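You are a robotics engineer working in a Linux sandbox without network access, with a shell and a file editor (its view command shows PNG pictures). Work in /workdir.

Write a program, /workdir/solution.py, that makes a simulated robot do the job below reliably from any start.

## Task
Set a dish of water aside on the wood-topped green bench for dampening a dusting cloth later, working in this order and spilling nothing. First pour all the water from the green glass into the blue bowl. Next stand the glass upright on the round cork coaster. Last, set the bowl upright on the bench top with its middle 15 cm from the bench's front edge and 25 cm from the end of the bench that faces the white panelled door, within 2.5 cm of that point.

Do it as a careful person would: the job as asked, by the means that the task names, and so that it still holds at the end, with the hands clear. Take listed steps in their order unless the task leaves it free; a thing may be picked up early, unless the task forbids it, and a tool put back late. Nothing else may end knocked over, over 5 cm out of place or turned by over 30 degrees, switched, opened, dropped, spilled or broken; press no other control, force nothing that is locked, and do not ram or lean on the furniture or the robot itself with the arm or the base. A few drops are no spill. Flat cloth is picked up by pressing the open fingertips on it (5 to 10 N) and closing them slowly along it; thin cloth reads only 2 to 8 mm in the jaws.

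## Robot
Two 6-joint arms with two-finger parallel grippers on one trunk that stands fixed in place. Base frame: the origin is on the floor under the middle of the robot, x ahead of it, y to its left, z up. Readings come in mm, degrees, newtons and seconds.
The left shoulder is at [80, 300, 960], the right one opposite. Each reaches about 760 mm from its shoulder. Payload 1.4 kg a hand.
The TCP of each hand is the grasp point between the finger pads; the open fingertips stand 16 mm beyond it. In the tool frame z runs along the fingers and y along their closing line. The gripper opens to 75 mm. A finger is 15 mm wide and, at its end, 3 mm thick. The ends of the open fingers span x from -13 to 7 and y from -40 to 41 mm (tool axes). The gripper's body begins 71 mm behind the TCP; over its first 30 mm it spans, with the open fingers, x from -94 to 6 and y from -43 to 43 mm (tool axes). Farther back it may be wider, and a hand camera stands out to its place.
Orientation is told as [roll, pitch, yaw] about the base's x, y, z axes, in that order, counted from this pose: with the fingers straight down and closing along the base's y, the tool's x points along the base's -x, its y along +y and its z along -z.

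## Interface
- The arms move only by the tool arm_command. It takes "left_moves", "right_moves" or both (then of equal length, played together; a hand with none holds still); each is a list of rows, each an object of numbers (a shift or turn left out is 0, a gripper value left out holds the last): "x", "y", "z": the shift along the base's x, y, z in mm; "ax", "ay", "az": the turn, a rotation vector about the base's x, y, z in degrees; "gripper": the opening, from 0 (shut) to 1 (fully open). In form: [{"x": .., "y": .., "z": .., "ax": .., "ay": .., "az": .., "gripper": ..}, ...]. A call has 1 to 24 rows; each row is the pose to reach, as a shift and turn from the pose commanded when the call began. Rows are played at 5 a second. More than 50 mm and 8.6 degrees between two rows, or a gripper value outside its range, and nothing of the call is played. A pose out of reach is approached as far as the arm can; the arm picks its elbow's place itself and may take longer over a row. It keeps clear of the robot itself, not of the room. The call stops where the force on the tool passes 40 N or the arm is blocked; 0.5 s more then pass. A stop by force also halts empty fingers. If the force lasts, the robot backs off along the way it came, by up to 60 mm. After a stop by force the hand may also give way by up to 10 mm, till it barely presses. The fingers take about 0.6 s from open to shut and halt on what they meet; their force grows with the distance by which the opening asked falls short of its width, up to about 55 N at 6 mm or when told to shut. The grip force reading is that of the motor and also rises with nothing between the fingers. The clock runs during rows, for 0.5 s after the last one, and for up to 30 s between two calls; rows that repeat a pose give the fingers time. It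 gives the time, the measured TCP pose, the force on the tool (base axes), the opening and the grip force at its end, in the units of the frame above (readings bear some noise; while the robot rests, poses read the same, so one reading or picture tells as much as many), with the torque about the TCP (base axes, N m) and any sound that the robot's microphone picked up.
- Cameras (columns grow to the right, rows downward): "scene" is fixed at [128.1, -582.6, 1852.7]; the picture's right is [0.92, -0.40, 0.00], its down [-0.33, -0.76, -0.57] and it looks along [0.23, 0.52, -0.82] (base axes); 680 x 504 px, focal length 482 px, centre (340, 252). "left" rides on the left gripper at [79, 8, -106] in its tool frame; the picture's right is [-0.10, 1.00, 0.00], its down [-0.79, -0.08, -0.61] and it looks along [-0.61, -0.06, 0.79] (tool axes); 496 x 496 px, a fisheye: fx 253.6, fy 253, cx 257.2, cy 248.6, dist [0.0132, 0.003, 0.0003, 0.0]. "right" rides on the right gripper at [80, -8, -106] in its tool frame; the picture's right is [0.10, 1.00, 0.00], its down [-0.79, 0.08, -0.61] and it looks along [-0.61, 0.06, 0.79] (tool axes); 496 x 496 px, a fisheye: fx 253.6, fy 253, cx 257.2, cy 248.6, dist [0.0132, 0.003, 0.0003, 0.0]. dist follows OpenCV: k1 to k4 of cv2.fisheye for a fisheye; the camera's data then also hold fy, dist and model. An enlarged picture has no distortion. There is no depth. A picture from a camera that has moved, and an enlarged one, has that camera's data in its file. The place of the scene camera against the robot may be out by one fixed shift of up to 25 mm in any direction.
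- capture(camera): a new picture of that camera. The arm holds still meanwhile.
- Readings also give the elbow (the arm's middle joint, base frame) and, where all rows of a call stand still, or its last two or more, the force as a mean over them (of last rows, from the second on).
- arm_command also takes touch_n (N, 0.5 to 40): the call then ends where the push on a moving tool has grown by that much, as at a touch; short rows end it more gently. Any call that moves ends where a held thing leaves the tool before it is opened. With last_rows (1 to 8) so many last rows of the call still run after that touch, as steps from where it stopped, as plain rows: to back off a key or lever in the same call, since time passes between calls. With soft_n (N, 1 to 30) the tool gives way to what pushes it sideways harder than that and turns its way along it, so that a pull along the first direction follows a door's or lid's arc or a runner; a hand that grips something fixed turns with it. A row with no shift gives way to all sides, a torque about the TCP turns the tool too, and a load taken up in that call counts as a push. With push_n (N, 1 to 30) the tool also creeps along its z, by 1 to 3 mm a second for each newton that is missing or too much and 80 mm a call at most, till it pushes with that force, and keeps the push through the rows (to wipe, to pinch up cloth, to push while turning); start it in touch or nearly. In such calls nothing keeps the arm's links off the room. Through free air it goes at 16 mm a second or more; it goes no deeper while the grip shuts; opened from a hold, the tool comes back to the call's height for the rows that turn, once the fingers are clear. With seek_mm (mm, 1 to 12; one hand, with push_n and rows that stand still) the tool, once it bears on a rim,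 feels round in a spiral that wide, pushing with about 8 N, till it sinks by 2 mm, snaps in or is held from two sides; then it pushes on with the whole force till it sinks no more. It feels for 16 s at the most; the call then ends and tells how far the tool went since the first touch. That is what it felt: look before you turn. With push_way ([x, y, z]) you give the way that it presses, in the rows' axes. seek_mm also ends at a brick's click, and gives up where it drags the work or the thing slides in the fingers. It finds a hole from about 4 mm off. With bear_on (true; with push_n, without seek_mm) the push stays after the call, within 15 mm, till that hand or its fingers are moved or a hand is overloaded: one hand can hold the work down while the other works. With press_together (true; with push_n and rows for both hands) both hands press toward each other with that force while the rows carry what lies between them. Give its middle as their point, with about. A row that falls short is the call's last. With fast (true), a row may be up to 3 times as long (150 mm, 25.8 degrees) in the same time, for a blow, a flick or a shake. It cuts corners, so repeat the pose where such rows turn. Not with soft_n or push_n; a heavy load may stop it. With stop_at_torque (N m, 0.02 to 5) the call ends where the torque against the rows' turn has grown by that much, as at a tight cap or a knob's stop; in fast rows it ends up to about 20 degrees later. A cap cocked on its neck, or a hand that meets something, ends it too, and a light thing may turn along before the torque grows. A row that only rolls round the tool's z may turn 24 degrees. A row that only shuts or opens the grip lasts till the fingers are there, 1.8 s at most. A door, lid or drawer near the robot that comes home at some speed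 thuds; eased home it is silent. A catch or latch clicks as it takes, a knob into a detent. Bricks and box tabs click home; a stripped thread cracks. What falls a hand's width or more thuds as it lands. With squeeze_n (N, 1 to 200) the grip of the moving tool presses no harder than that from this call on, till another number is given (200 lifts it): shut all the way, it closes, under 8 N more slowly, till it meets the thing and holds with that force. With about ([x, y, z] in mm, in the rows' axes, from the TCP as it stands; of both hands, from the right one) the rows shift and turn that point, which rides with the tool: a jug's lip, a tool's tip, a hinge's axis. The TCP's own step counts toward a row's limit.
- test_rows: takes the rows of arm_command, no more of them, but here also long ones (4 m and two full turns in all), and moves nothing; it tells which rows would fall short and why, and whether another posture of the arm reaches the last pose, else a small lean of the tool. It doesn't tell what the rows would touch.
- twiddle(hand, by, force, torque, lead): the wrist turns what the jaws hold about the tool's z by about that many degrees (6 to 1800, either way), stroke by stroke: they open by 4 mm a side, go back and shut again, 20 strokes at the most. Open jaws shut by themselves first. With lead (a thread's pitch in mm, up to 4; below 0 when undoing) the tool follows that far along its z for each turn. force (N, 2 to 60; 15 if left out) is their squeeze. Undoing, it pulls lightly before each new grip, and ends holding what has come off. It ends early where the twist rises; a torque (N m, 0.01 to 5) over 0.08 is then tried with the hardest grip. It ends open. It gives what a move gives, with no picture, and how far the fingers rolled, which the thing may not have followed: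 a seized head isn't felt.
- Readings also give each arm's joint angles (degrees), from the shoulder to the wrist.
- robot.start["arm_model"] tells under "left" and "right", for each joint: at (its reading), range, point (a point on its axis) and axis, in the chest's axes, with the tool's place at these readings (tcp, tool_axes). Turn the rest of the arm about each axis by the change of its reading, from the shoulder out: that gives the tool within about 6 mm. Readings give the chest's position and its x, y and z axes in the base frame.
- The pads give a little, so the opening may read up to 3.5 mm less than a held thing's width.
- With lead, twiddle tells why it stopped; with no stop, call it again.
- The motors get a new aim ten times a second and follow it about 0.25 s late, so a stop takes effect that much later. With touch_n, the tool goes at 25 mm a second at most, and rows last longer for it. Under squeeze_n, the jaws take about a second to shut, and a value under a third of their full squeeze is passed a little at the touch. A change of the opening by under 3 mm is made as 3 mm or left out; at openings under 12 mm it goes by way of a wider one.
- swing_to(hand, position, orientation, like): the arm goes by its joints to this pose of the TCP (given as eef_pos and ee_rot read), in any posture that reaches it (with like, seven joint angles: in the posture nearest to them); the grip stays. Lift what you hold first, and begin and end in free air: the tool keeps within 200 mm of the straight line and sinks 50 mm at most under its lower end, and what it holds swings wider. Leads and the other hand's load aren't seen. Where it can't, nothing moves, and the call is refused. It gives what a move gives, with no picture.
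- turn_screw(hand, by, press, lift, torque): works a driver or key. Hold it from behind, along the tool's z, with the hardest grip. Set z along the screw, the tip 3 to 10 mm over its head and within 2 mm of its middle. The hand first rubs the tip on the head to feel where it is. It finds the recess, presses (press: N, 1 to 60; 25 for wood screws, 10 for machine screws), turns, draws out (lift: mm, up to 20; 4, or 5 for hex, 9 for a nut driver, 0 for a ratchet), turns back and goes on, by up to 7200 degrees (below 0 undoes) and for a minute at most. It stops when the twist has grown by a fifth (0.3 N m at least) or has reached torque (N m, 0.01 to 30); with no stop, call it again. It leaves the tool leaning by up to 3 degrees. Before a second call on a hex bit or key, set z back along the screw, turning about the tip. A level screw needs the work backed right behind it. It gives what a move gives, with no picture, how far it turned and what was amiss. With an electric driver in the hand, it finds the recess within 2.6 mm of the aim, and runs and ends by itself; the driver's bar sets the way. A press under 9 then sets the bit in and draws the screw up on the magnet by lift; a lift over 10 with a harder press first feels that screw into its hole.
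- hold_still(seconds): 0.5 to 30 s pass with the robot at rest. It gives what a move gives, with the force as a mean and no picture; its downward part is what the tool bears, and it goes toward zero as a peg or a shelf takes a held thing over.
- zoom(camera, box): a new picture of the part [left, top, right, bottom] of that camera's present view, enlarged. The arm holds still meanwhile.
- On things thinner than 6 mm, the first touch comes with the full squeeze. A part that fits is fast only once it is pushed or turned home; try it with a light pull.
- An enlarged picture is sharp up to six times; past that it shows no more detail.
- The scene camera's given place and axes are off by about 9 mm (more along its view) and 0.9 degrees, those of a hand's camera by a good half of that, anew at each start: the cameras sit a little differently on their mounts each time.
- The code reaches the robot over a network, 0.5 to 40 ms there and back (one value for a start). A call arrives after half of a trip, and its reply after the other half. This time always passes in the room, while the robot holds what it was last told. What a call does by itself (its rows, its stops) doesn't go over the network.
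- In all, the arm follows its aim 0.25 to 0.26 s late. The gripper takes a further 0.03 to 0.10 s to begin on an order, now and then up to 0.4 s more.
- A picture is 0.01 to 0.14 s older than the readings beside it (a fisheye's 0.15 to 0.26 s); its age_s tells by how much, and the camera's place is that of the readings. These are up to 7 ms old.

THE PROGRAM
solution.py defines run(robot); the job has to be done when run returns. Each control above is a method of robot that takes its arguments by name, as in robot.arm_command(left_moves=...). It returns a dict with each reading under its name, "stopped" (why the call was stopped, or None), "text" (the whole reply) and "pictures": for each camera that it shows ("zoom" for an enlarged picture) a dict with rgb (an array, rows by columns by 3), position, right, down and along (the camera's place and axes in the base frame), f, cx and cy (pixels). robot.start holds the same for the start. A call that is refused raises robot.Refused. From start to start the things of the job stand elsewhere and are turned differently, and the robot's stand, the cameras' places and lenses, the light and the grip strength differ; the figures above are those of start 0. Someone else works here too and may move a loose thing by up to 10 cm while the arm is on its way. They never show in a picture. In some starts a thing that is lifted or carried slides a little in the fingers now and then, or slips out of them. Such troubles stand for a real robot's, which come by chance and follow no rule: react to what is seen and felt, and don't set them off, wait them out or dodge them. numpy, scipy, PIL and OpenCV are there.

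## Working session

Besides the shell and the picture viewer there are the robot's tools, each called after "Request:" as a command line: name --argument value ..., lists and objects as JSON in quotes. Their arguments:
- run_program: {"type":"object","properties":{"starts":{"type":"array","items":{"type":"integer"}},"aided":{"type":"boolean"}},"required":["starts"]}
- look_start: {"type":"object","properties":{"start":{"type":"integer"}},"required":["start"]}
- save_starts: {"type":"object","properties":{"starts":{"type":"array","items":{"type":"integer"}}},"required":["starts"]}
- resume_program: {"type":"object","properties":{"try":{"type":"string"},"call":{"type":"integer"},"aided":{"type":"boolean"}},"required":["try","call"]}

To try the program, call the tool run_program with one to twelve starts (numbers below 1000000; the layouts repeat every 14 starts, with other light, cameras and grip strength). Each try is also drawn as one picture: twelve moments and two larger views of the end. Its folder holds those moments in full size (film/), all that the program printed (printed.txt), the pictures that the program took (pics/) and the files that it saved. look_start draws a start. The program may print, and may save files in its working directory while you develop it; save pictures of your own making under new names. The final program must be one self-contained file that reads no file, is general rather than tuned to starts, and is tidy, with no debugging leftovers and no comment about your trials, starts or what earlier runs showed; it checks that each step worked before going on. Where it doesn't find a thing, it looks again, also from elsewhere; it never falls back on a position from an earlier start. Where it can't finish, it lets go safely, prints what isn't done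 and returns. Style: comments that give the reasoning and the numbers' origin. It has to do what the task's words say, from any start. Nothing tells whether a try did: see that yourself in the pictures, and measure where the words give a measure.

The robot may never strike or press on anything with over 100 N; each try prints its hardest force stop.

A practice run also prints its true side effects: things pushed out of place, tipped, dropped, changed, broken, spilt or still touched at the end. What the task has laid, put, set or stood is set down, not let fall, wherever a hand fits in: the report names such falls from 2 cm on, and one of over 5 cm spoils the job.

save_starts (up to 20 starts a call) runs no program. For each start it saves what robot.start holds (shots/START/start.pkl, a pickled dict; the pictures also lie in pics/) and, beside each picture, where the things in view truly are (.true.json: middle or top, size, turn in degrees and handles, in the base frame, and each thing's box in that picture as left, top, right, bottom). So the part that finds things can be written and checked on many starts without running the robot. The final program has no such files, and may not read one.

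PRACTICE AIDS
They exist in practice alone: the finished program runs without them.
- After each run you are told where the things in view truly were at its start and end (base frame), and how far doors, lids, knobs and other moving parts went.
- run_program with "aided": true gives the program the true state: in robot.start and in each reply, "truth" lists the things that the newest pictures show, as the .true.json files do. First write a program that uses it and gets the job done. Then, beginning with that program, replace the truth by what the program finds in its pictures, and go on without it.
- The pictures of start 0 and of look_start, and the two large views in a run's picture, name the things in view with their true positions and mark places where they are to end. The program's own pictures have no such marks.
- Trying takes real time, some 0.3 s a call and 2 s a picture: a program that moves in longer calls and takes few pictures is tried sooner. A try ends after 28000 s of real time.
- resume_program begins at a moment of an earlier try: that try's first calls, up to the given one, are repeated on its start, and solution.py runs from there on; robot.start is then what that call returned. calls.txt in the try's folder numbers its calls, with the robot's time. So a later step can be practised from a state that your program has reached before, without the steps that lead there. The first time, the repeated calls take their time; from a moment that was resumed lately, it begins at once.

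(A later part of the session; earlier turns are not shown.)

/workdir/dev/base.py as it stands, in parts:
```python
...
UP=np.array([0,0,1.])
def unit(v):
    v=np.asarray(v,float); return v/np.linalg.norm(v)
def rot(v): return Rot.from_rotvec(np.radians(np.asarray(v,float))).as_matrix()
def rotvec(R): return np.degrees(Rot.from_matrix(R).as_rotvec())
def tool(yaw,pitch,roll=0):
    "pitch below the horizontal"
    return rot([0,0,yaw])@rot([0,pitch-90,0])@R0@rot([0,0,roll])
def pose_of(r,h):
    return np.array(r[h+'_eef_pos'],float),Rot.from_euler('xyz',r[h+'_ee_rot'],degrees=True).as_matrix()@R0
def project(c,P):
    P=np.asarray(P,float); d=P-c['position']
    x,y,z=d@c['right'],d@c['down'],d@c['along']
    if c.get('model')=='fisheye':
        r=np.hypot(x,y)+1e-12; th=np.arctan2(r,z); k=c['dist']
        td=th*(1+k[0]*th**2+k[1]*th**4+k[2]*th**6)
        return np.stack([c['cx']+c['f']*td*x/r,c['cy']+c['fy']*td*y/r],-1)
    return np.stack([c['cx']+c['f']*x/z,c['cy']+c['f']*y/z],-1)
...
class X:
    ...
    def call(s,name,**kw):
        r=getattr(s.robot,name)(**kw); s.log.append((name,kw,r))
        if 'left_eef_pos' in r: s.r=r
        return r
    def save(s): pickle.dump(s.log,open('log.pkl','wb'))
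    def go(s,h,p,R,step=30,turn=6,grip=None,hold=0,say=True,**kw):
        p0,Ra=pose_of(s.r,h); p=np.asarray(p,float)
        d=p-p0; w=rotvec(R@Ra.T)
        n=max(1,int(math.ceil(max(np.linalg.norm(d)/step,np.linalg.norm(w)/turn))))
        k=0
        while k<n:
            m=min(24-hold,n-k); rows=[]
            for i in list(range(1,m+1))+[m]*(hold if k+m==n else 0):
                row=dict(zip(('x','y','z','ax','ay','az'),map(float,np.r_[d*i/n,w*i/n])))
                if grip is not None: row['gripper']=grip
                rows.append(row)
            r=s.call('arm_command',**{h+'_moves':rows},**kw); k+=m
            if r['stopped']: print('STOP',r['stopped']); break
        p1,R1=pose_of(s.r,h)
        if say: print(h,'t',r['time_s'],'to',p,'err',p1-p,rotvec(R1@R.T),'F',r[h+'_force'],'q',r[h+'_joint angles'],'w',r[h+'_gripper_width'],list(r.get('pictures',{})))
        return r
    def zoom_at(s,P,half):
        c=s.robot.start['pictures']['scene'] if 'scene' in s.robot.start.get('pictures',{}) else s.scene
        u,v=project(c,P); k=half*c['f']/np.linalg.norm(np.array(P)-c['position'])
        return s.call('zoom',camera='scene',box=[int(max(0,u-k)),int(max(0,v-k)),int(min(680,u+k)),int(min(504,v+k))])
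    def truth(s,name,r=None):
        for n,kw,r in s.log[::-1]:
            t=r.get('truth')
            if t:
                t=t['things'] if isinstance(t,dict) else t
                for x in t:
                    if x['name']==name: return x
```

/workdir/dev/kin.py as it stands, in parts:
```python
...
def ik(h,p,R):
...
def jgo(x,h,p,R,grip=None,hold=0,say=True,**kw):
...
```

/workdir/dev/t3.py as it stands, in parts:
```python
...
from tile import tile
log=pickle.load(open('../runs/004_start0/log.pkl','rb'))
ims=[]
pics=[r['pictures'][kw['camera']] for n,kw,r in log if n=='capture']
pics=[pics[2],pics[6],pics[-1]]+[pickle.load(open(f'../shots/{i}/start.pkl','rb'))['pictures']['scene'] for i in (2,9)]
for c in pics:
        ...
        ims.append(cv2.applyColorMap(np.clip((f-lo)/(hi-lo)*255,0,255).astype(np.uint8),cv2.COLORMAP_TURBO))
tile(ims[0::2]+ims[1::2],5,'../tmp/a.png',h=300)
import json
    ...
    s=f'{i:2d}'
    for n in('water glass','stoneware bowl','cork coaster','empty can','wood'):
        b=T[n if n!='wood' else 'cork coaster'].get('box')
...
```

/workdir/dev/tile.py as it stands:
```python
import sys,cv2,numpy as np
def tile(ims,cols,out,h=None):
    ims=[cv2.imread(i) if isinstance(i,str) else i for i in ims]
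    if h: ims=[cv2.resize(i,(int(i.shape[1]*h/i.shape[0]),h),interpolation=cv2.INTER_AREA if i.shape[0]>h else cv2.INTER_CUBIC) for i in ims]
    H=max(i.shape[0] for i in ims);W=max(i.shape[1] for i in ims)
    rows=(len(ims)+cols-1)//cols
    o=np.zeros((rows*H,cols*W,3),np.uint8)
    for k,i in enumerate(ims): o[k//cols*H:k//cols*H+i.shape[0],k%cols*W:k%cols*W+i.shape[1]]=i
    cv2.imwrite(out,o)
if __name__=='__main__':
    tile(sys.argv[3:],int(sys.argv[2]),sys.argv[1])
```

View /workdir/tmp/a.png

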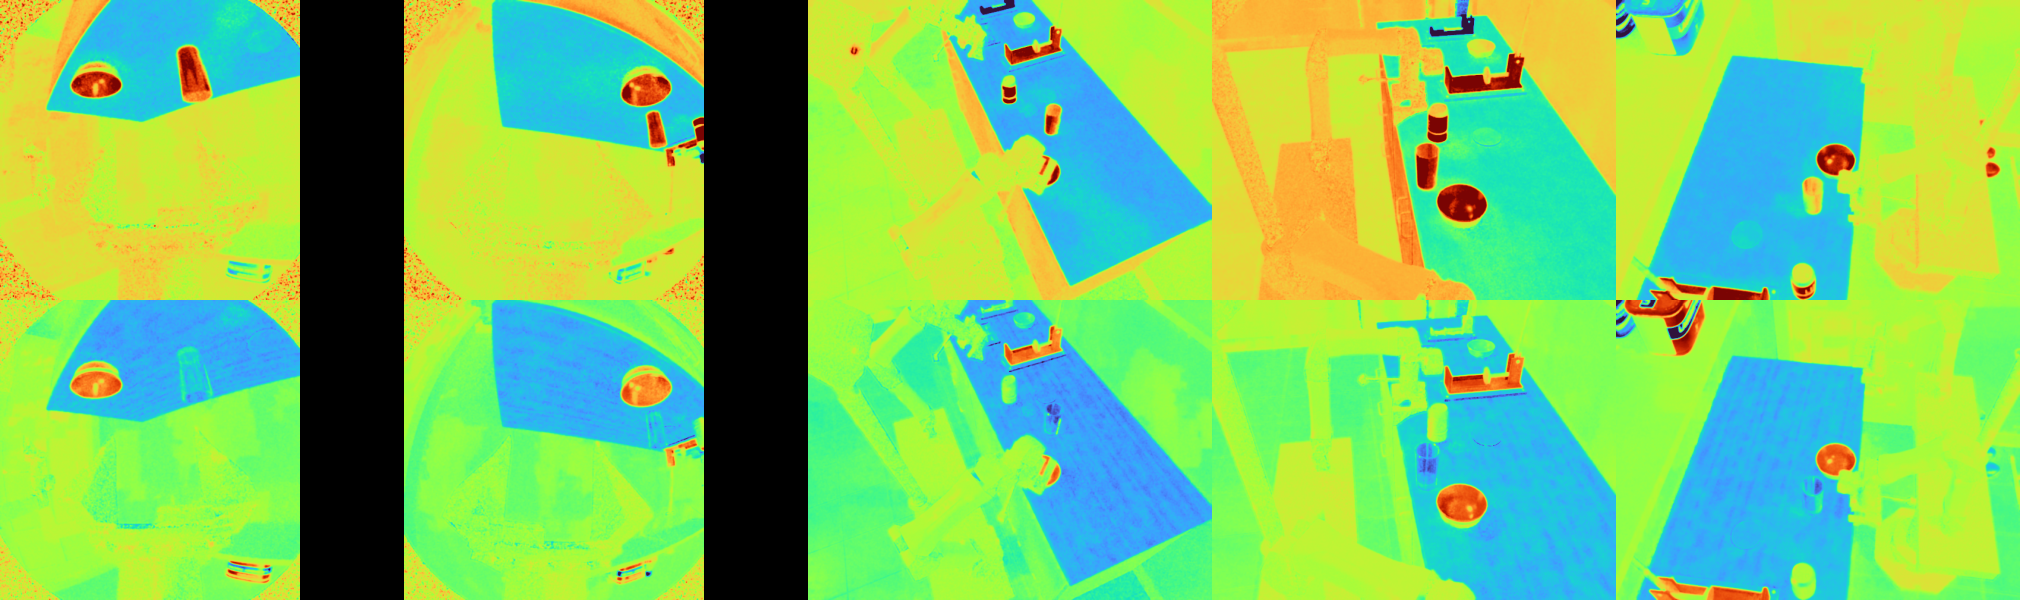

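```bash
cd /workdir/dev; cat > cal1.py <<'E'
exec(open('base.py').read());exec(open('kin.py').read())
from scipy.optimize import least_squares
from tile import tile
import json,sys
def samp(im,uv):
    return cv2.remap(im,uv[...,0].astype(np.float32),uv[...,1].astype(np.float32),cv2.INTER_LINEAR,borderMode=cv2.BORDER_CONSTANT,borderValue=(np.nan,)*4)
class V:
    def __init__(s,pic):
        s.pic=pic; s.o=np.array(pic['position']); A=np.array([pic['right'],pic['down'],pic['along']]); s.A=Rot.from_matrix(A).as_matrix()
        s.o0,s.A0=s.o.copy(),s.A.copy()
        s.lens=dict(pic,position=np.zeros(3),right=np.eye(3)[0],down=np.eye(3)[1],along=np.eye(3)[2])
        s.rgb=cv2.GaussianBlur(pic['rgb'].astype(np.float32),(0,0),0.7)+4
        s.g=np.log(s.rgb[...,1]/s.rgb[...,0]); s.f=pic['f']
    def px(s,d): return project(s.lens,d@s.A.T)
def outline(v,c,prof,n=60):
    t=np.linspace(0,2*np.pi,72,endpoint=False); ring=np.c_[np.cos(t),np.sin(t),0*t]
    P=np.concatenate([c+r*ring+[0,0,z] for r,z in prof])-v.o
    w=unit(P.mean(0)); a=unit(np.cross(w,UP)); b=np.cross(w,a)
    q=np.c_[P@a,P@b]/(P@w)[:,None]
    H=q[cv2.convexHull((q*1000).astype(np.float32),returnPoints=False)[:,0]]
    E=np.roll(H,-1,0)-H; L=np.linalg.norm(E,axis=1); S=np.r_[0,np.cumsum(L)]
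    s=(np.arange(n)+.5)/n*S[-1]; k=np.searchsorted(S,s)-1
    p=H[k]+E[k]*((s-S[k])/L[k])[:,None]
    d=w+p[:,:1]*a+p[:,1:]*b; d/=np.linalg.norm(d,axis=1)[:,None]
    N=np.cross(E[k][:,:1]*a+E[k][:,1:]*b,d); N/=np.linalg.norm(N,axis=1)[:,None]
    N*=-np.sign(N@w)[:,None]
    return d,N
def edges(v,d,N,span,sign=1,lum=False):
    t=np.arange(-span-4,span+4.1,.5)/v.f
    uv=v.px(d[:,None]*np.cos(t)[:,None]+N[:,None]*np.sin(t)[:,None])
    C=samp(v.rgb,uv); g=np.log(C[...,1]/C[...,0])*sign
    if lum: g=np.log(C[...,1])
    step=g[:,:-8]-g[:,8:]
    if lum: step=np.abs(step)
    step=np.nan_to_num(step[:,4:-4],nan=-1); k=step.argmax(1); i=np.arange(len(d)); good=step[i,k]>0.1; k=k+8
    ci=C[i,k-6];co=C[i,k+6]; W=C[i[:,None],k[:,None]+np.arange(-6,7)]
    fr=np.clip(((W-co[:,None])*(ci-co)[:,None]).sum(2)/((ci-co)**2).sum(1)[:,None],0,1)
    tt=t[k]+(fr.sum(1)-6.5)*.5/v.f; good&=np.isfinite(tt)
    if v.pic.get('model'): good&=np.hypot(*(uv[i,k]-[257,248]).T)<285
    tt=tt[good][:,None]
    return (d[good]*np.cos(tt)+N[good]*np.sin(tt))@v.A.T,(N[good]*np.cos(tt)-d[good]*np.sin(tt))@v.A.T
def res_solid(o,A,c,prof,n):
    n=n@A; prof=np.array(prof)
    h=(n@(c-o))[:,None]+n[:,2:]*prof[:,1]+np.hypot(n[:,0],n[:,1])[:,None]*prof[:,0]
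    return h.max(1)/np.linalg.norm(c-o)
def lines(o,B):
    fx,ey,bx,th=B
    return {'front':(np.array([fx,ey,900-th*(o[0]<fx)]),np.array([0,1.,0]),1000),'end':(np.array([fx,ey,900-th*(o[1]<ey)]),np.array([1.,0,0]),560),'back':(np.array([bx,ey,900]),np.array([0,1.,0]),900)}
def line_samples(v,p,u,L,centre):
    d=p+np.linspace(15,L,50)[:,None]*u-v.o; d/=np.linalg.norm(d,axis=1)[:,None]
    N=unit(np.cross(u,d[0])); N*=-np.sign(N@(centre-v.o)); k=d@v.A[2]>0.3
    return d[k],np.tile(N,(k.sum(),1))
def shapes(s):
    return {'water glass':[(s[0],0),(s[1],130)],'stoneware bowl':[(s[2],63),(s[3],52),(s[4],42),(s[5],32),(s[6],22),(s[7],12),(28,0)],'cork coaster':[(s[8],0),(s[8],6)],'empty can':[(33,6),(33,104),(27,122)]}
S0=np.array([27,33.5,64.5,62.5,59,54,47,38,47.7, -7,-10,293,30])
def observe(v,T,s,span):
    v.obs={}
    bt=T['utility bench top']['top']; B=(bt[0]-280+s[9],bt[1]-850+s[10],bt[0]+s[11],s[12])
    for n,prof in shapes(s).items():
        if n not in T: continue
        c=np.r_[T[n]['centre'][:2],900]
        if unit(c-v.o)@v.A[2]<0.35: continue
        if n=='cork coaster' and span>5: continue
        v.obs[n]=edges(v,*outline(v,c,prof),span,lum=n=='cork coaster')
    for n,(p,u,L) in lines(v.o,B).items():
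        d,N=line_samples(v,p,u,L,np.array(bt))
        if len(d): v.obs[n]=edges(v,d,N,span,-1)
def resid(v,T,s,x,split=False):
    o=v.o0+x[:3]; A=v.A0@rot(x[3:]).T; out={}
    bt=T['utility bench top']['top']; B=(bt[0]-280+s[9],bt[1]-850+s[10],bt[0]+s[11],s[12]); Ls=lines(o,B); sh=shapes(s)
    for n,(d,N) in v.obs.items():
        if n in sh: out[n]=res_solid(o,A,np.r_[T[n]['centre'][:2],900],sh[n],N)*min(v.f,600)
        else:
            p,u,L=Ls[n]; out[n]=d@A@unit(np.cross(u,p-o))*min(v.f,600)
    return out if split else np.concatenate(list(out.values()))
def setx(v,x): v.x=x; v.o=v.o0+x[:3]; v.A=v.A0@rot(x[3:]).T
def solve(v,T,s,x0=None):
    setx(v,np.zeros(6) if x0 is None else x0)
    for span in (30,20,10,5,3):
        observe(v,T,s,span)
        setx(v,least_squares(lambda x:np.r_[resid(v,T,s,x),x[:3]/(5 if span>10 else 20)],v.x,loss='cauchy',f_scale=span/5,x_scale=[5,5,5,1,1,1]).x)
def draw(v,T,s):
    im=v.pic['rgb'][...,::-1].copy(); k=2; im=cv2.resize(im,None,fx=k,fy=k)
    R=resid(v,T,s,v.x,True)
    for n,(d,N) in v.obs.items():
        for u,r in zip(project(v.lens,d),R[n]): cv2.circle(im,tuple(((u+.5)*k-.5).round().astype(int)),2,(0,255,0) if abs(r)<1 else (0,0,255),-1)
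    return im
def truth_of(i):
    T={}
    for j in (i%14,i%14+14):
      for c in ('scene','left','right'):
        try:
          for t in json.load(open(f'../shots/{j}/pics/000_{c}.true.json'))['things']: T[t['name']]=t
        except FileNotFoundError: pass
    T.setdefault('utility bench top',{'top':[667,430,900]})
    return T
if __name__=='__main__':
    log=pickle.load(open('../runs/004_start0/log.pkl','rb'))
    vs=[]
    for n,kw,r in log:
        if 'left_eef_pos' in r: last=r
        if n=='capture' and kw['camera']!='scene':
            v=V(r['pictures'][kw['camera']]); v.T=truth_of(0); v.tool=pose_of(last,kw['camera']); vs.append(v)
    vs=vs[1:]
    for i in range(20):
        v=V(pickle.load(open(f'../shots/{i}/start.pkl','rb'))['pictures']['scene']); v.T=truth_of(i); v.tool=None; vs.append(v)
    s=S0.copy()
    for it in range(3):
        for v in vs: solve(v,v.T,s,getattr(v,'x',None))
        from scipy.sparse import lil_matrix
        def f(z): return np.concatenate([resid(v,v.T,z[:13],z[13+6*i:19+6*i]) for i,v in enumerate(vs)]+[(z[:13]-S0)/10])
        z=np.r_[s,np.concatenate([v.x for v in vs])]
        for k in range(8):
            r=f(z); J=np.zeros((len(r),len(z)))
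            for j in range(13): e=z.copy();e[j]+=.01;J[:,j]=(f(e)-r)/.01
            ends=np.cumsum([0]+[len(resid(v,v.T,s,v.x)) for v in vs])
            for j in range(6):
                e=z.copy();e[13+j::6]+=.001;D=(f(e)-r)/.001
                for i in range(len(vs)): J[ends[i]:ends[i+1],13+6*i+j]=D[ends[i]:ends[i+1]]
            w=1/(1+(r/.6)**2); z=z-np.linalg.solve(J.T@(J*w[:,None])+1e-4*np.eye(len(z)),J.T@(w*r))
        s=z[:13]; print(s)
        for i,v in enumerate(vs): setx(v,z[13+6*i:19+6*i])
    for v in vs:
        r=resid(v,v.T,s,v.x)
        if v.tool: print('hand',v.tool[1].T@v.x[:3],v.tool[1].T@v.x[3:],'world',v.x,np.median(abs(r)).round(2))
        else: print('scene',v.x,np.median(abs(r)).round(2),(abs(r)<1).mean().round(2))
    tile([draw(v,v.T,s) for v in (vs[1],vs[5],vs[7],vs[10])],2,'../tmp/a.png',h=750)
E
time python3 cal1.py
```

```text
[ 25.5  32.7  64.3  62.5  58.2  51.2  50.1  38.   45.7  -9.8  -8.8 286.3  26.7]
[ 26.   33.   64.3  61.8  58.4  54.   51.1  38.   45.7 -10.3  -9.5 285.7  25.7]
[ 26.1  33.   64.4  61.4  59.   54.   52.   38.   45.7 -10.4  -9.6 285.5  25.3]
hand [-5.3  1.6 -3.5] [-1.4 -0.8  2.1] world [ 1.9  0.5  6.3  1.6 -2.1 -0.5] 0.33
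hand [-4.9  2.2 -4.2] [-1.2 -0.9  1.7] world [ 1.5  1.6  6.5  1.  -1.9 -0.3] 0.27
hand [-3.4  0.4 -2.5] [-0.3 -1.3  1. ] world [ 0.7  0.5  4.2  1.  -1.3 -0.5] 0.43
hand [-5.3  0.6 -2.7] [-1.  -0.8  1.4] world [ 0.3  0.5  5.9  1.2 -1.4  0.2] 0.34
hand [-6.6  7.  -2. ] [ 0.2 -0.9  1.5] world [ 1.2  6.8  6.9  1.1 -1.1 -0.6] 0.33
hand [-0.2  4.4 10.8] [-1.4  1.3 -0.6] world [ 5.9  5.4 -8.5  0.5  1.4  1.4] 0.37
hand [-0.   1.9  8. ] [-1.2  1.2 -1.2] world [ 3.9  4.6 -5.6 -0.6  1.   1.7] 0.41
scene [-13.4  27.8  -0.7   0.1   1.1   0.9] 0.37 0.82
scene [-6.5 32.9 -8.2 -0.8  0.4  0.4] 0.25 0.85
scene [ -1.3  -0.6 -15.9   0.1  -0.    0.7] 0.32 0.86
scene [ 80.4  77.1 143.2   3.5   0.3  -0.9] 1.11 0.49
scene [-18.1  -2.8  18.5   1.    0.3  -0. ] 0.36 0.89
scene [-8.4  7.  -5.9  0.3  0.6 -0.3] 0.28 0.86
scene [-3.2 23.   8.5 -0.6  0.4 -0.1] 0.43 0.82
scene [ 23.7  24.  110.5   3.    0.7  -1.2] 0.64 0.61
scene [-17.9  17.4   1.4   0.    0.4  -0.7] 0.24 0.9
scene [ 21.4  10.  -17.1  -0.4   0.5   0.3] 0.3 0.81
scene [ 24.3  -1.  -11.   -0.5  -0.2  -1.5] 0.33 0.8
scene [ 12.7 -15.    8.9  -0.5  -0.5  -0.7] 0.35 0.9
scene [-16.9 -15.7 -12.4   0.2  -1.   -0.5] 0.25 0.87
scene [ 12.6  13.6 -11.9   0.3  -0.4   0.2] 0.25 0.83
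scene [  1.7 -11.8   3.3  -0.5  -0.3  -0.6] 0.23 0.9
scene [24.7  4.7  5.2 -0.3 -0.2 -0.2] 0.45 0.72
scene [  7.5 -14.4 -14.3  -0.6   0.5  -0.2] 0.22 0.89
scene [ 19.6 -20.4   2.3  -0.1   0.4  -1.2] 0.21 0.89
scene [ 13.9 -17.1 -14.8  -0.4   0.4   0.5] 0.27 0.86
scene [-13.6  16.7   6.4  -0.3   0.9  -0. ] 0.23 0.86
real	0m56.224s
user	0m55.981s
sys	0m0.834s
```

View /workdir/tmp/a.png

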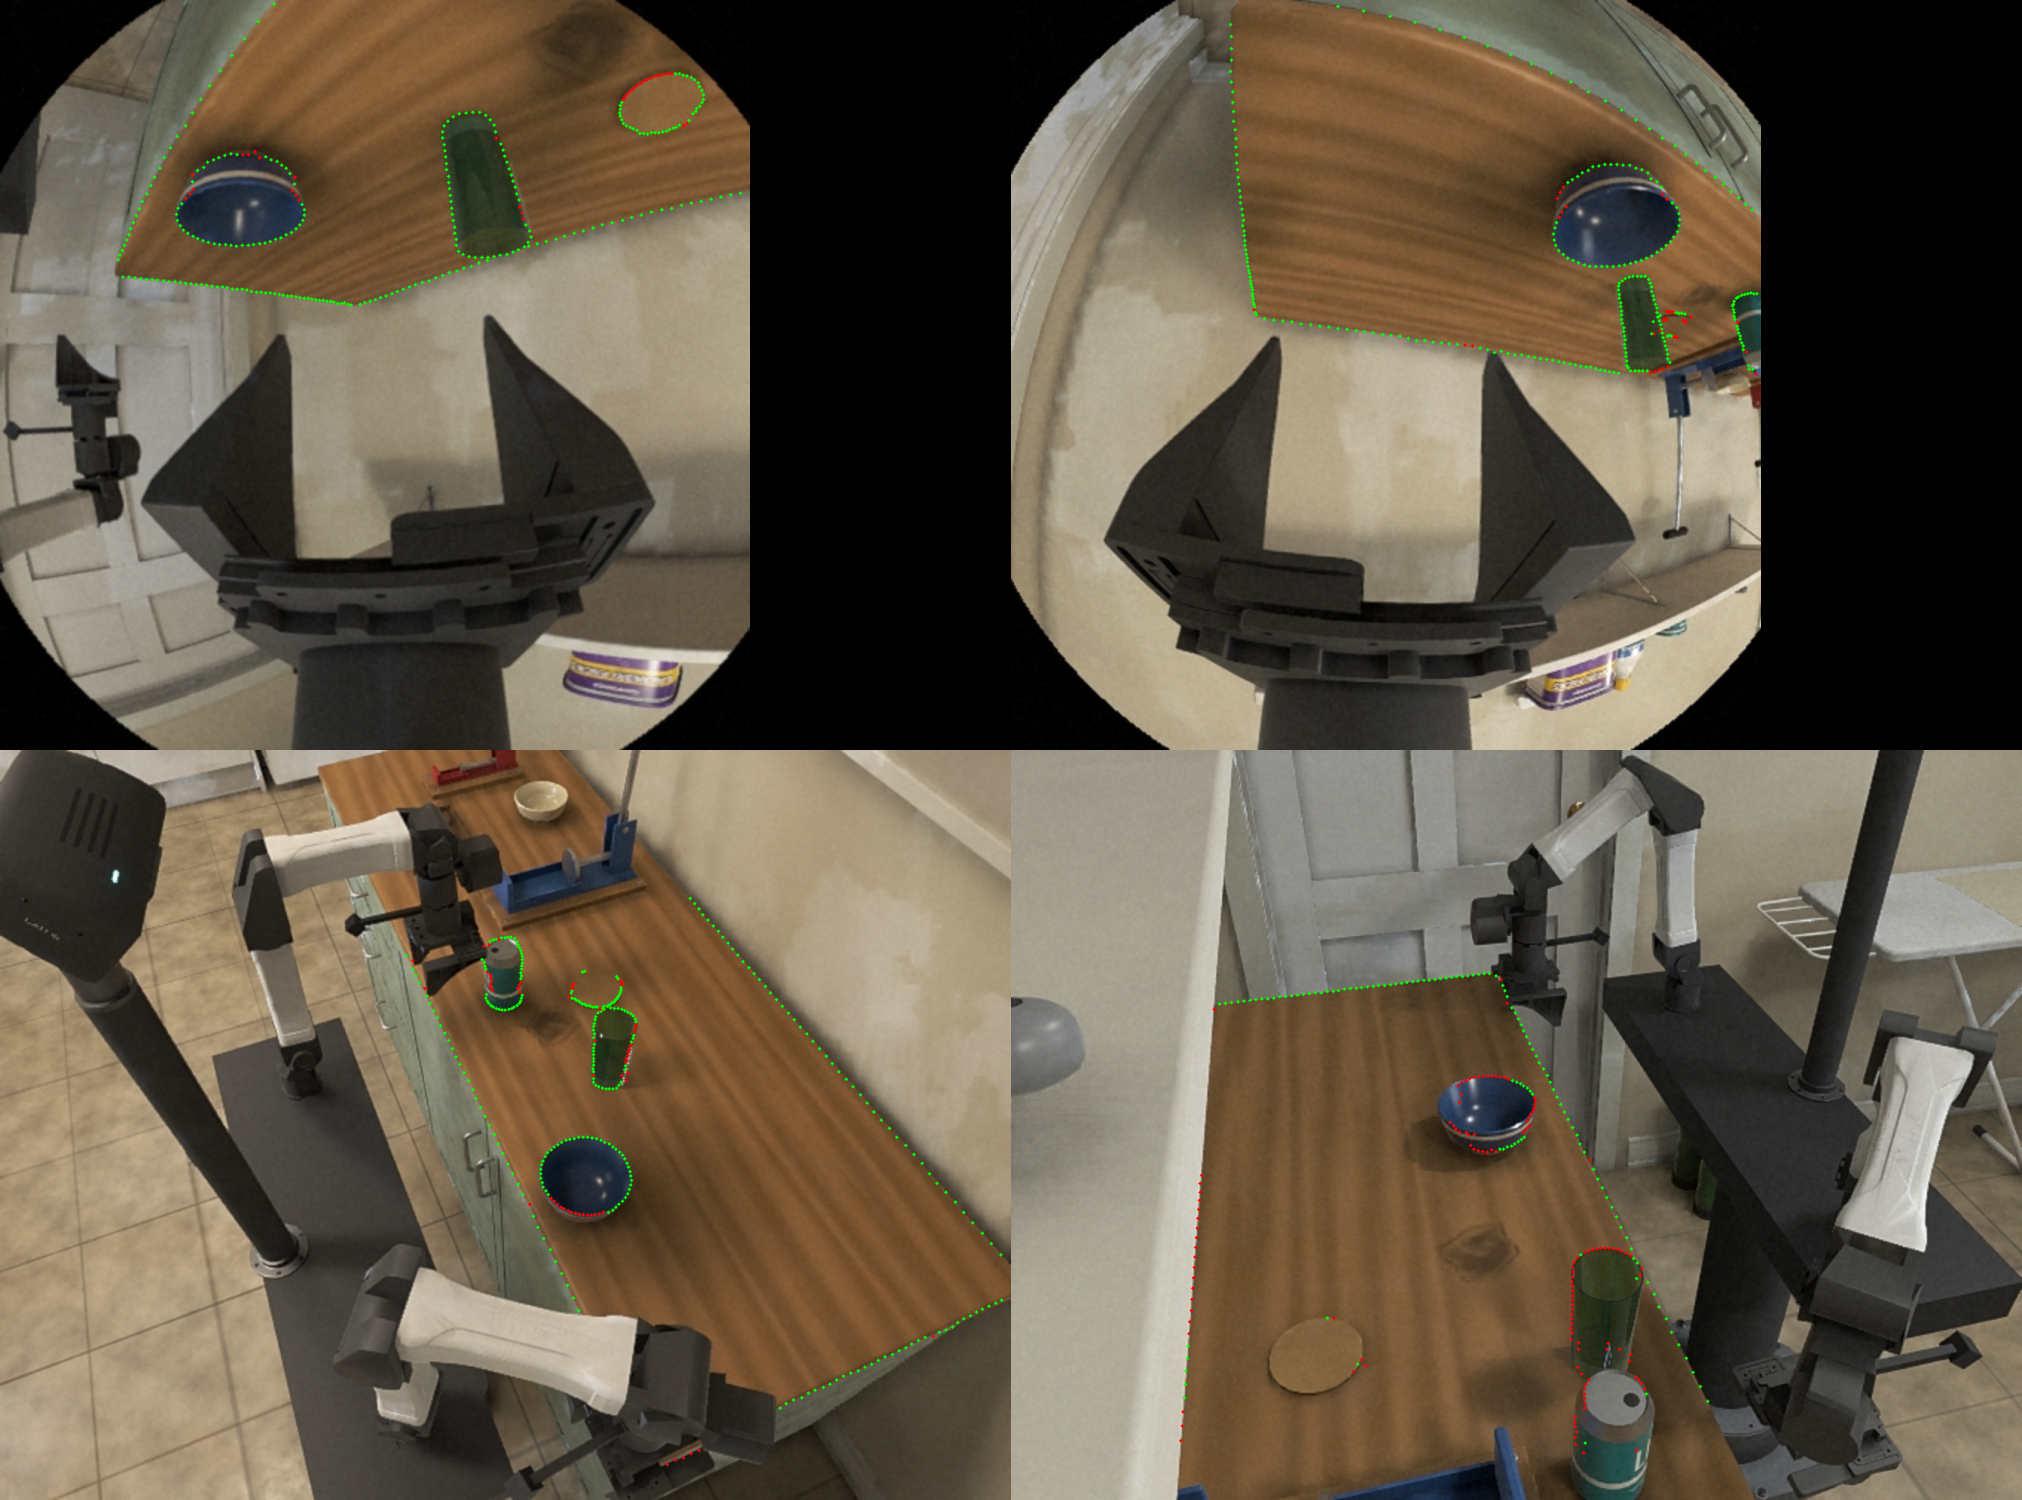

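```bash
cd /workdir/dev; cat > e3.py <<'E'
def path(x,h,poses,grip=None,**kw):
    p0,Ra=pose_of(x.r,h); k=0; ref=(p0,Ra)
    while k<len(poses):
        ch=poses[k:k+24]; rows=[dict(zip(('x','y','z','ax','ay','az'),map(float,np.r_[p-ref[0],rotvec(R@ref[1].T)]))) for p,R in ch]
        r=x.call('arm_command',**{h+'_moves':rows},**kw); k+=24; ref=ch[-1]
        p1,R1=pose_of(r,h); print('path',r['time_s'],r['stopped'],p1-ref[0],rotvec(R1@ref[1].T),r[h+'_force'],r[h+'_gripper_width'],[l for l in r['text'].split('\n') if 'reach' in l or 'sound' in l])
def grip(x,h,g,**kw):
    r=x.call('arm_command',**{h+'_moves':[{'gripper':g}]*2},**kw); print('grip',r['time_s'],r[h+'_gripper_width'],r[h+'_gripper_force'],r[h+'_force'])
def see(x,cam,name):
    r=x.call('capture',camera=cam); print('  truth',[{k:v for k,v in t.items() if k not in('box','size','name')} for t in r['truth'] if t['name']==name])
def run(robot):
    x=X(robot)
    try:
        G=np.r_[x.truth('water glass')['centre'][:2],900]; B=np.r_[x.truth('stoneware bowl')['centre'][:2],900]; C=np.r_[x.truth('cork coaster')['centre'][:2],906]
        phi,hh=15,84; yaw=-25; R=tool(yaw,phi); d=rot([0,0,yaw])@[1,0,0]
        jgo(x,'left',[330,250,1200],tool(-10,45))
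        jgo(x,'left',G+UP*(hh+60)-d*120,R)
        x.go('left',G+UP*hh-d*70,R,step=15); x.go('left',G+UP*hh-d*70,R)
        x.call('capture',camera='left'); x.call('zoom',camera='left',box=[140,20,380,300])
        x.go('left',G+UP*hh-d*30,R,step=8); x.call('capture',camera='left')
        x.go('left',G+UP*hh,R,step=6); see(x,'left','water glass')
        grip(x,'left',0); see(x,'left','water glass')
        x.go('left',G+UP*(hh+50),R,step=8); see(x,'left','water glass')
        al=-125.; da=rot([0,0,al])@[1,0,0]; Ru=tool(al+75,phi); poses=[]
        for th in np.arange(0,118,3.):
            T=rot(np.cross(UP,da)*th); 
            lip=B+da*np.interp(th,[0,35,90],[-85,-38,-22])+UP*np.interp(th,[0,35,60,90,120],[160,125,105,90,90])
            poses.append((lip-T@(da*33+UP*(130-hh)),T@Ru))
        print([ik('left',*p) for p in poses[::13]])
        x.go('left',*poses[0],step=12,turn=3)
        for a,b in((1,15),(15,22),(22,27),(27,32),(32,40)):
            path(x,'left',poses[a:b]); see(x,'left','water glass'); x.zoom_at(B+UP*70,130)
        x.call('hold_still',seconds=2)
        path(x,'left',poses[::-2]); see(x,'left','water glass'); x.zoom_at(B+UP*40,90)
        p,Rn=pose_of(x.r,'left'); x.go('left',p+UP*60+[30,60,0],Rn,step=15)
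        Rc=tool(30,phi); print(ik('left',C+UP*hh,Rc))
        x.go('left',C+UP*(hh+60),Rc,step=20); see(x,'left','water glass')
        x.go('left',C+UP*(hh+12),Rc,step=12)
        r=x.go('left',C+UP*(hh-15),Rc,step=3,touch_n=6); print(r['text']); see(x,'left','water glass')
        grip(x,'left',1); see(x,'left','water glass')
        p,Rn=pose_of(x.r,'left'); x.go('left',p-Rn[:,2]*60+UP*10,Rn,step=8); see(x,'left','water glass')
        p,Rn=pose_of(x.r,'left'); x.go('left',p+UP*150,Rn)
        jgo(x,'left',[330,400,1250],tool(20,30))
        # bowl, by the rim at its right side
        yaw=35; d=rot([0,0,yaw])@[1,0,0]; out=rot([0,0,yaw-90])@[1,0,0]
        R=rot(d*15)@tool(yaw,65); P=B+out*58+UP*50
        print('bowl',ik('right',P,R))
        jgo(x,'right',[300,-300,1150],tool(20,60),grip=.6)
        jgo(x,'right',P-R[:,2]*70,R); see(x,'right','stoneware bowl')
        x.go('right',P,R,step=8); see(x,'right','stoneware bowl')
        grip(x,'right',0); see(x,'right','stoneware bowl'); x.zoom_at(B+UP*60,120)
        x.go('right',P+UP*35,R,step=5); see(x,'right','stoneware bowl'); x.zoom_at(B+UP*80,120)
        D=np.array([480,-230,900.])-B
        x.go('right',P+UP*35+D,R,step=8); see(x,'right','stoneware bowl')
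        r=x.go('right',P-UP*15+D,R,step=3,touch_n=6); see(x,'right','stoneware bowl')
        grip(x,'right',.5)
        p,Rn=pose_of(x.r,'right'); x.go('right',p-Rn[:,2]*70,Rn,step=8); see(x,'right','stoneware bowl')
    finally:
        x.save()
E
cat base.py kin.py e3.py > ../solution.py
```

```text
(no output)
```

Request:
run_program --starts '[0]' --aided true

```text
start 0: the program crashed; ended at 50 s after 46 calls; force stops 0; side effects: none; picture: runs/005_start0/film.png
truly, at the start (base frame, mm): water glass middle [541.0, 76.0, 965.0], turned -130.0 degrees; stoneware bowl middle [403.0, -113.0, 931.0], turned -110.0 degrees; cork coaster middle [613.0, 265.0, 903.0], turned 46.0 degrees; utility bench top top [617.0, 380.0, 900.0], turned -90.0 degrees; empty can middle [450.0, 311.0, 961.0], turned -110.0 degrees
truly, at the end (base frame, mm): water glass middle [618.0, 269.0, 971.0], turned -72.0 degrees; stoneware bowl middle [403.0, -112.0, 931.0], turned -108.0 degrees; cork coaster middle [613.0, 265.0, 903.0], turned 46.0 degrees; utility bench top top [617.0, 380.0, 900.0], turned -90.0 degrees; empty can middle [450.0, 311.0, 961.0], turned -110.0 degrees
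truly, parts that move: can press ram slides from -1 (shut) to 107 (open) mm: -0 at the start, -0 to -0 on the way, -0 at the end; can press lever turns from 0 (shut) to 80 (open) degrees: -0 at the start, -0 to -0 on the way, -0 at the end
ch as was asked; the commanded pose now lies on the row's line, as far along as the tool got
left t 42.7 to [613. 265. 975.] err [ 1.5  1.5 39.5] [-0.2 -2.   0.9] F [-1.4, 0.9, -0.5] q [14.5, 24.3, 0.0, 98.3, -14.1, 133.6, 14.2] w 65.3 []
time_s: 42.7
left_eef_pos: [614.5, 266.5, 1014.5]
left_ee_rot: [-5.0, -76.6, 35.7]
left_force: [-1.4, 0.9, -0.5]
left_torque: [0.0, 0.03, 0.04]
left_gripper_width: 65.3
left_gripper_force: 55.2
left_joint angles: [14.5, 24.3, 0.0, 98.3, -14.1, 133.6, 14.2]
left_elbow: [185.3, 268.0, 1201.1]
right_eef_pos: [237.6, -462.2, 1034.3]
right_ee_rot: [-0.3, -0.3, -0.2]
right_force: [0.0, 1.5, 0.0]
right_torque: [-0.03, -0.03, 0.01]
right_gripper_width: 75.0
right_gripper_force: 0.0
right_joint angles: [-36.2, 1.4, 0.0, 90.8, 87.5, 90.1, -36.0]
right_elbow: [81.0, -315.0, 1224.1]
left joints allow a turn about the tool's z of: [130.0, -100.0]
chest position: [0.1, -0.1, 960.0]
chest axes: [[1.0, 0.0, 0.0], [0.0, 1.0, 0.0], [0.0, 0.0, 1.0]]
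stopped in row 3 (left hand): the force on the tool changed by as much as was asked; the commanded pose now lies on the row's line, as far along as the tool got
  truth [{'centre': [615.0, 267.0, 972.0], 'yaw': -72.0, 'tilt': 3, 'foot_top_z': [905.0, 1039.0]}]
grip 43.9 75.0 0.0 [-0.8, -0.1, 0.0]
  truth [{'centre': [618.0, 269.0, 971.0], 'yaw': -72.0, 'tilt': 0, 'foot_top_z': [906.0, 1036.0]}]
left t 46.1 to [ 564.2  236.5 1038.4] err [ 3.5  0.8 -3.3] [ 0.1  0.1 -0.3] F [5.3, -1.5, 0.1] q [20.2, 15.4, 0.0, 105.0, -9.9, 138.6, 16.7] w 75.0 []
  truth [{'centre': [618.0, 269.0, 971.0], 'yaw': -72.0, 'tilt': 0, 'foot_top_z': [906.0, 1036.0]}]
left t 47.7 to [ 567.7  237.3 1185.1] err [-4.7  2.2  4.1] [-0.2 -0.4  0. ] F [-7.5, 3.3, -7.0] q [20.1, 14.6, 0.0, 70.7, 24.7, 138.6, 16.7] w 75.0 []
left t 50.0 to [ 330.  400. 1250.] err [ 4.2 -1.3  1. ] [ 0.5 -0.4  0.8] F [-1.0, -2.4, -2.6] []
bowl [ 12.9  20.2  89.2  51.6  22.1 -15. ]
Traceback (most recent call last):
  File "solution.py", line 166, in run
    jgo(x,'right',[300,-300,1150],tool(20,60),grip=.6)
    ~~~^^^^^^^^^^^^^^^^^^^^^^^^^^^^^^^^^^^^^^^^^^^^^^^
  File "solution.py", line 97, in jgo
    assert ok(qb),(qb,p)
           ~~^^^^
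AssertionError: (array([ -4.5, -10.8,  74.5,  88.5,  11.9, -21.5]), array([ 300., -300., 1150.]))
```

```bash
cd /workdir; head -48 runs/005_start0/printed.txt | cut -c1-220; ls runs/005_start0/pics/*.png | xargs -n1 basename | tr '\n' ' '; P=runs/005_start0/pics; python3 dev/tile.py tmp/a.png 4 $(ls $P/*zoom.png) $(ls $P/*left.png | sed -n '2p;4p;6p;9p;11p')
```

```text
left t 1.8 to [ 330.  250. 1200.] err [ 0.   0.4 -2.2] [ 0.3  1.2 -0.2] F [0.6, 1.6, -3.0] []
left t 4.0 to [ 432.2  126.7 1044. ] err [ 2.  -0.3  2.2] [-0.6 -0.5  0.4] F [4.6, -0.5, 2.5] []
left t 5.7 to [477.6 105.6 984. ] err [-4.   1.  -0.5] [-0.3 -0.4  0.1] F [-2.4, 0.5, 1.7] q [25.2, 0.8, 0.0, 136.1, -32.3, 90.3, 0.2] w 75.0 []
left t 6.5 to [477.6 105.6 984. ] err [-0.2 -0.3  0.5] [ 0.1 -0.1 -0. ] F [-2.7, 1.2, -0.7] q [25.1, 1.4, 0.0, 134.7, -31.2, 90.2, -0.1] w 75.0 []
left t 8.3 to [513.8  88.7 984. ] err [-0.6 -0.1  1.1] [-0.  -0.3 -0. ] F [-6.0, 1.7, -0.1] q [25.0, 9.5, 0.0, 125.7, -30.6, 89.9, -0.1] w 75.0 []
left t 10.1 to [541.  76. 984.] err [ 0.7 -0.5  1.3] [-0.2 -0.3 -0.3] F [-6.8, 2.8, 1.1] q [24.8, 15.6, 0.0, 117.9, -28.9, 89.5, -0.1] w 75.0 []
  truth [{'centre': [541.0, 76.0, 965.0], 'yaw': -130.0, 'tilt': 0, 'foot_top_z': [900.0, 1030.0]}]
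grip 11.8 63.7 55.0 [-3.0, 0.0, 0.3]
  truth [{'centre': [540.0, 74.0, 966.0], 'yaw': -130.0, 'tilt': 2, 'foot_top_z': [899.0, 1032.0]}]
left t 13.8 to [ 541.   76. 1034.] err [ -6.5   3.  -37.5] [ 2.3  5.  -0.3] F [0.2, -0.1, -6.4] q [24.9, 13.2, 0.0, 112.7, -15.3, 89.7, -0.1] w 63.7 []
  truth [{'centre': [531.0, 79.0, 974.0], 'yaw': -130.0, 'tilt': 6, 'foot_top_z': [906.0, 1043.0]}]
[array([-32.7,  11.1, 115.9, -21.3, -16.7,   4.6]), array([-46.2,  12.6, 112.8, -14.2,   8.6,  37.3]), array([-55.5,  18.3, 111.5, -19.4,  31. ,  71. ]), array([-61.6,  27.1, 112.5, -40.8,  46.5, 113.7])]
left t 16.4 to [ 470.7  -16.3 1014. ] err [4.4 3.5 5.1] [-1.2  1.6  1.1] F [2.2, -0.5, -1.4] q [31.9, 11.1, 0.0, 114.6, -19.9, 72.9, -2.7] w 65.8 []
path 19.7 None [-3.2 -1.5  7.5] [ 0.2  0.6 -4.6] [-3.0, 4.9, -1.0] 66.2 []
  truth [{'centre': [475.0, -18.0, 972.0], 'yaw': -163.0, 'tilt': 39, 'foot_top_z': [893.0, 1051.0]}]
path 21.8 None [ 1.  -0.3 -1.8] [ 0.5  0.2 -1.8] [-2.1, 3.4, 0.4] 66.2 []
  truth [{'centre': [482.0, -9.0, 984.0], 'yaw': -174.0, 'tilt': 60, 'foot_top_z': [912.0, 1055.0]}]
path 23.4 None [ 2.7 -1.9  5.2] [-0.4 -0.8 -1. ] [-1.8, 3.7, -1.8] 66.2 []
  truth [{'centre': [482.0, -13.0, 1010.0], 'yaw': 171.0, 'tilt': 75, 'foot_top_z': [950.0, 1071.0]}]
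path 25.1 None [ 1.8 -1.9  5.8] [-0.5 -0.6 -1.1] [0.1, 1.5, 0.4] 66.2 []
  truth [{'centre': [475.0, -20.0, 1032.0], 'yaw': 143.0, 'tilt': 90, 'foot_top_z': [986.0, 1078.0]}]
path 27.3 None [ 1.4 -1.2 12.5] [-2.  -1.8 -0.9] [-0.6, 0.3, 3.6] 66.2 []
  truth [{'centre': [459.0, -37.0, 1076.0], 'yaw': 104.0, 'tilt': 113, 'foot_top_z': [1009.0, 1142.0]}]
path 34.5 None [6.8 1.3 6.8] [ 1.4 -2.3  1. ] [2.7, -1.6, 0.5] 66.0 []
  truth [{'centre': [481.0, -17.0, 967.0], 'yaw': -150.0, 'tilt': 4, 'foot_top_z': [899.0, 1035.0]}]
left t 36.3 to [ 506.5   43.6 1079.6] err [-11.2   1.6 -35. ] [ 1.7  5.8 -0.6] F [0.2, -1.5, -5.3] q [23.6, 8.1, 0.0, 107.0, -2.8, 66.2, -11.8] w 66.0 []
[-14.5  25.9 100.3 -15.5  42.6 -14.3]
left t 39.7 to [ 613.  265. 1050.] err [ 0.6 -5.2 12.3] [ 4.6  0.6 -1.5] F [-9.6, 3.5, -5.4] q [15.6, 22.2, 0.0, 90.3, -4.1, 133.6, 8.5] w 65.3 []
  truth [{'centre': [612.0, 265.0, 1020.0], 'yaw': -74.0, 'tilt': 6, 'foot_top_z': [951.0, 1089.0]}]
left t 41.5 to [ 613.  265. 1002.] err [ 1.2  2.5 12.2] [ 0.  -1.3  0.9] F [-3.2, 0.5, 0.1] q [14.5, 24.3, 0.0, 97.7, -12.6, 133.5, 14.3] w 65.3 []
STOP stopped in row 3 (left hand): the force on the tool changed by as much as was asked; the commanded pose now lies on the row's line, as far along as the tool got
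left t 42.7 to [613. 265. 975.] err [ 1.5  1.5 39.5] [-0.2 -2.   0.9] F [-1.4, 0.9, -0.5] q [14.5, 24.3, 0.0, 98.3, -14.1, 133.6, 14.2] w 65.3 []
time_s: 42.7
left_eef_pos: [614.5, 266.5, 1014.5]
left_ee_rot: [-5.0, -76.6, 35.7]
left_force: [-1.4, 0.9, -0.5]
left_torque: [0.0, 0.03, 0.04]
left_gripper_width: 65.3
left_gripper_force: 55.2
left_joint angles: [14.5, 24.3, 0.0, 98.3, -14.1, 133.6, 14.2]
left_elbow: [185.3, 268.0, 1201.1]
right_eef_pos: [237.6, -462.2, 1034.3]
right_ee_rot: [-0.3, -0.3, -0.2]
right_force: [0.0, 1.5, 0.0]
right_torque: [-0.03, -0.03, 0.01]
right_gripper_width: 75.0
right_gripper_force: 0.0
right_joint angles: [-36.2, 1.4, 0.0, 90.8, 87.5, 90.1, -36.0]
000_left.png 000_right.png 000_scene.png 006_left.png 007_zoom.png 009_left.png 011_left.png 014_left.png 016_left.png 020_left.png 021_zoom.png 023_left.png 024_zoom.png 026_left.png 027_zoom.png 030_left.png 031_zoom.png 033_left.png 034_zoom.png 038_left.png 039_zoom.png 043_left.png 046_left.png 048_left.png 051_left.png 
```

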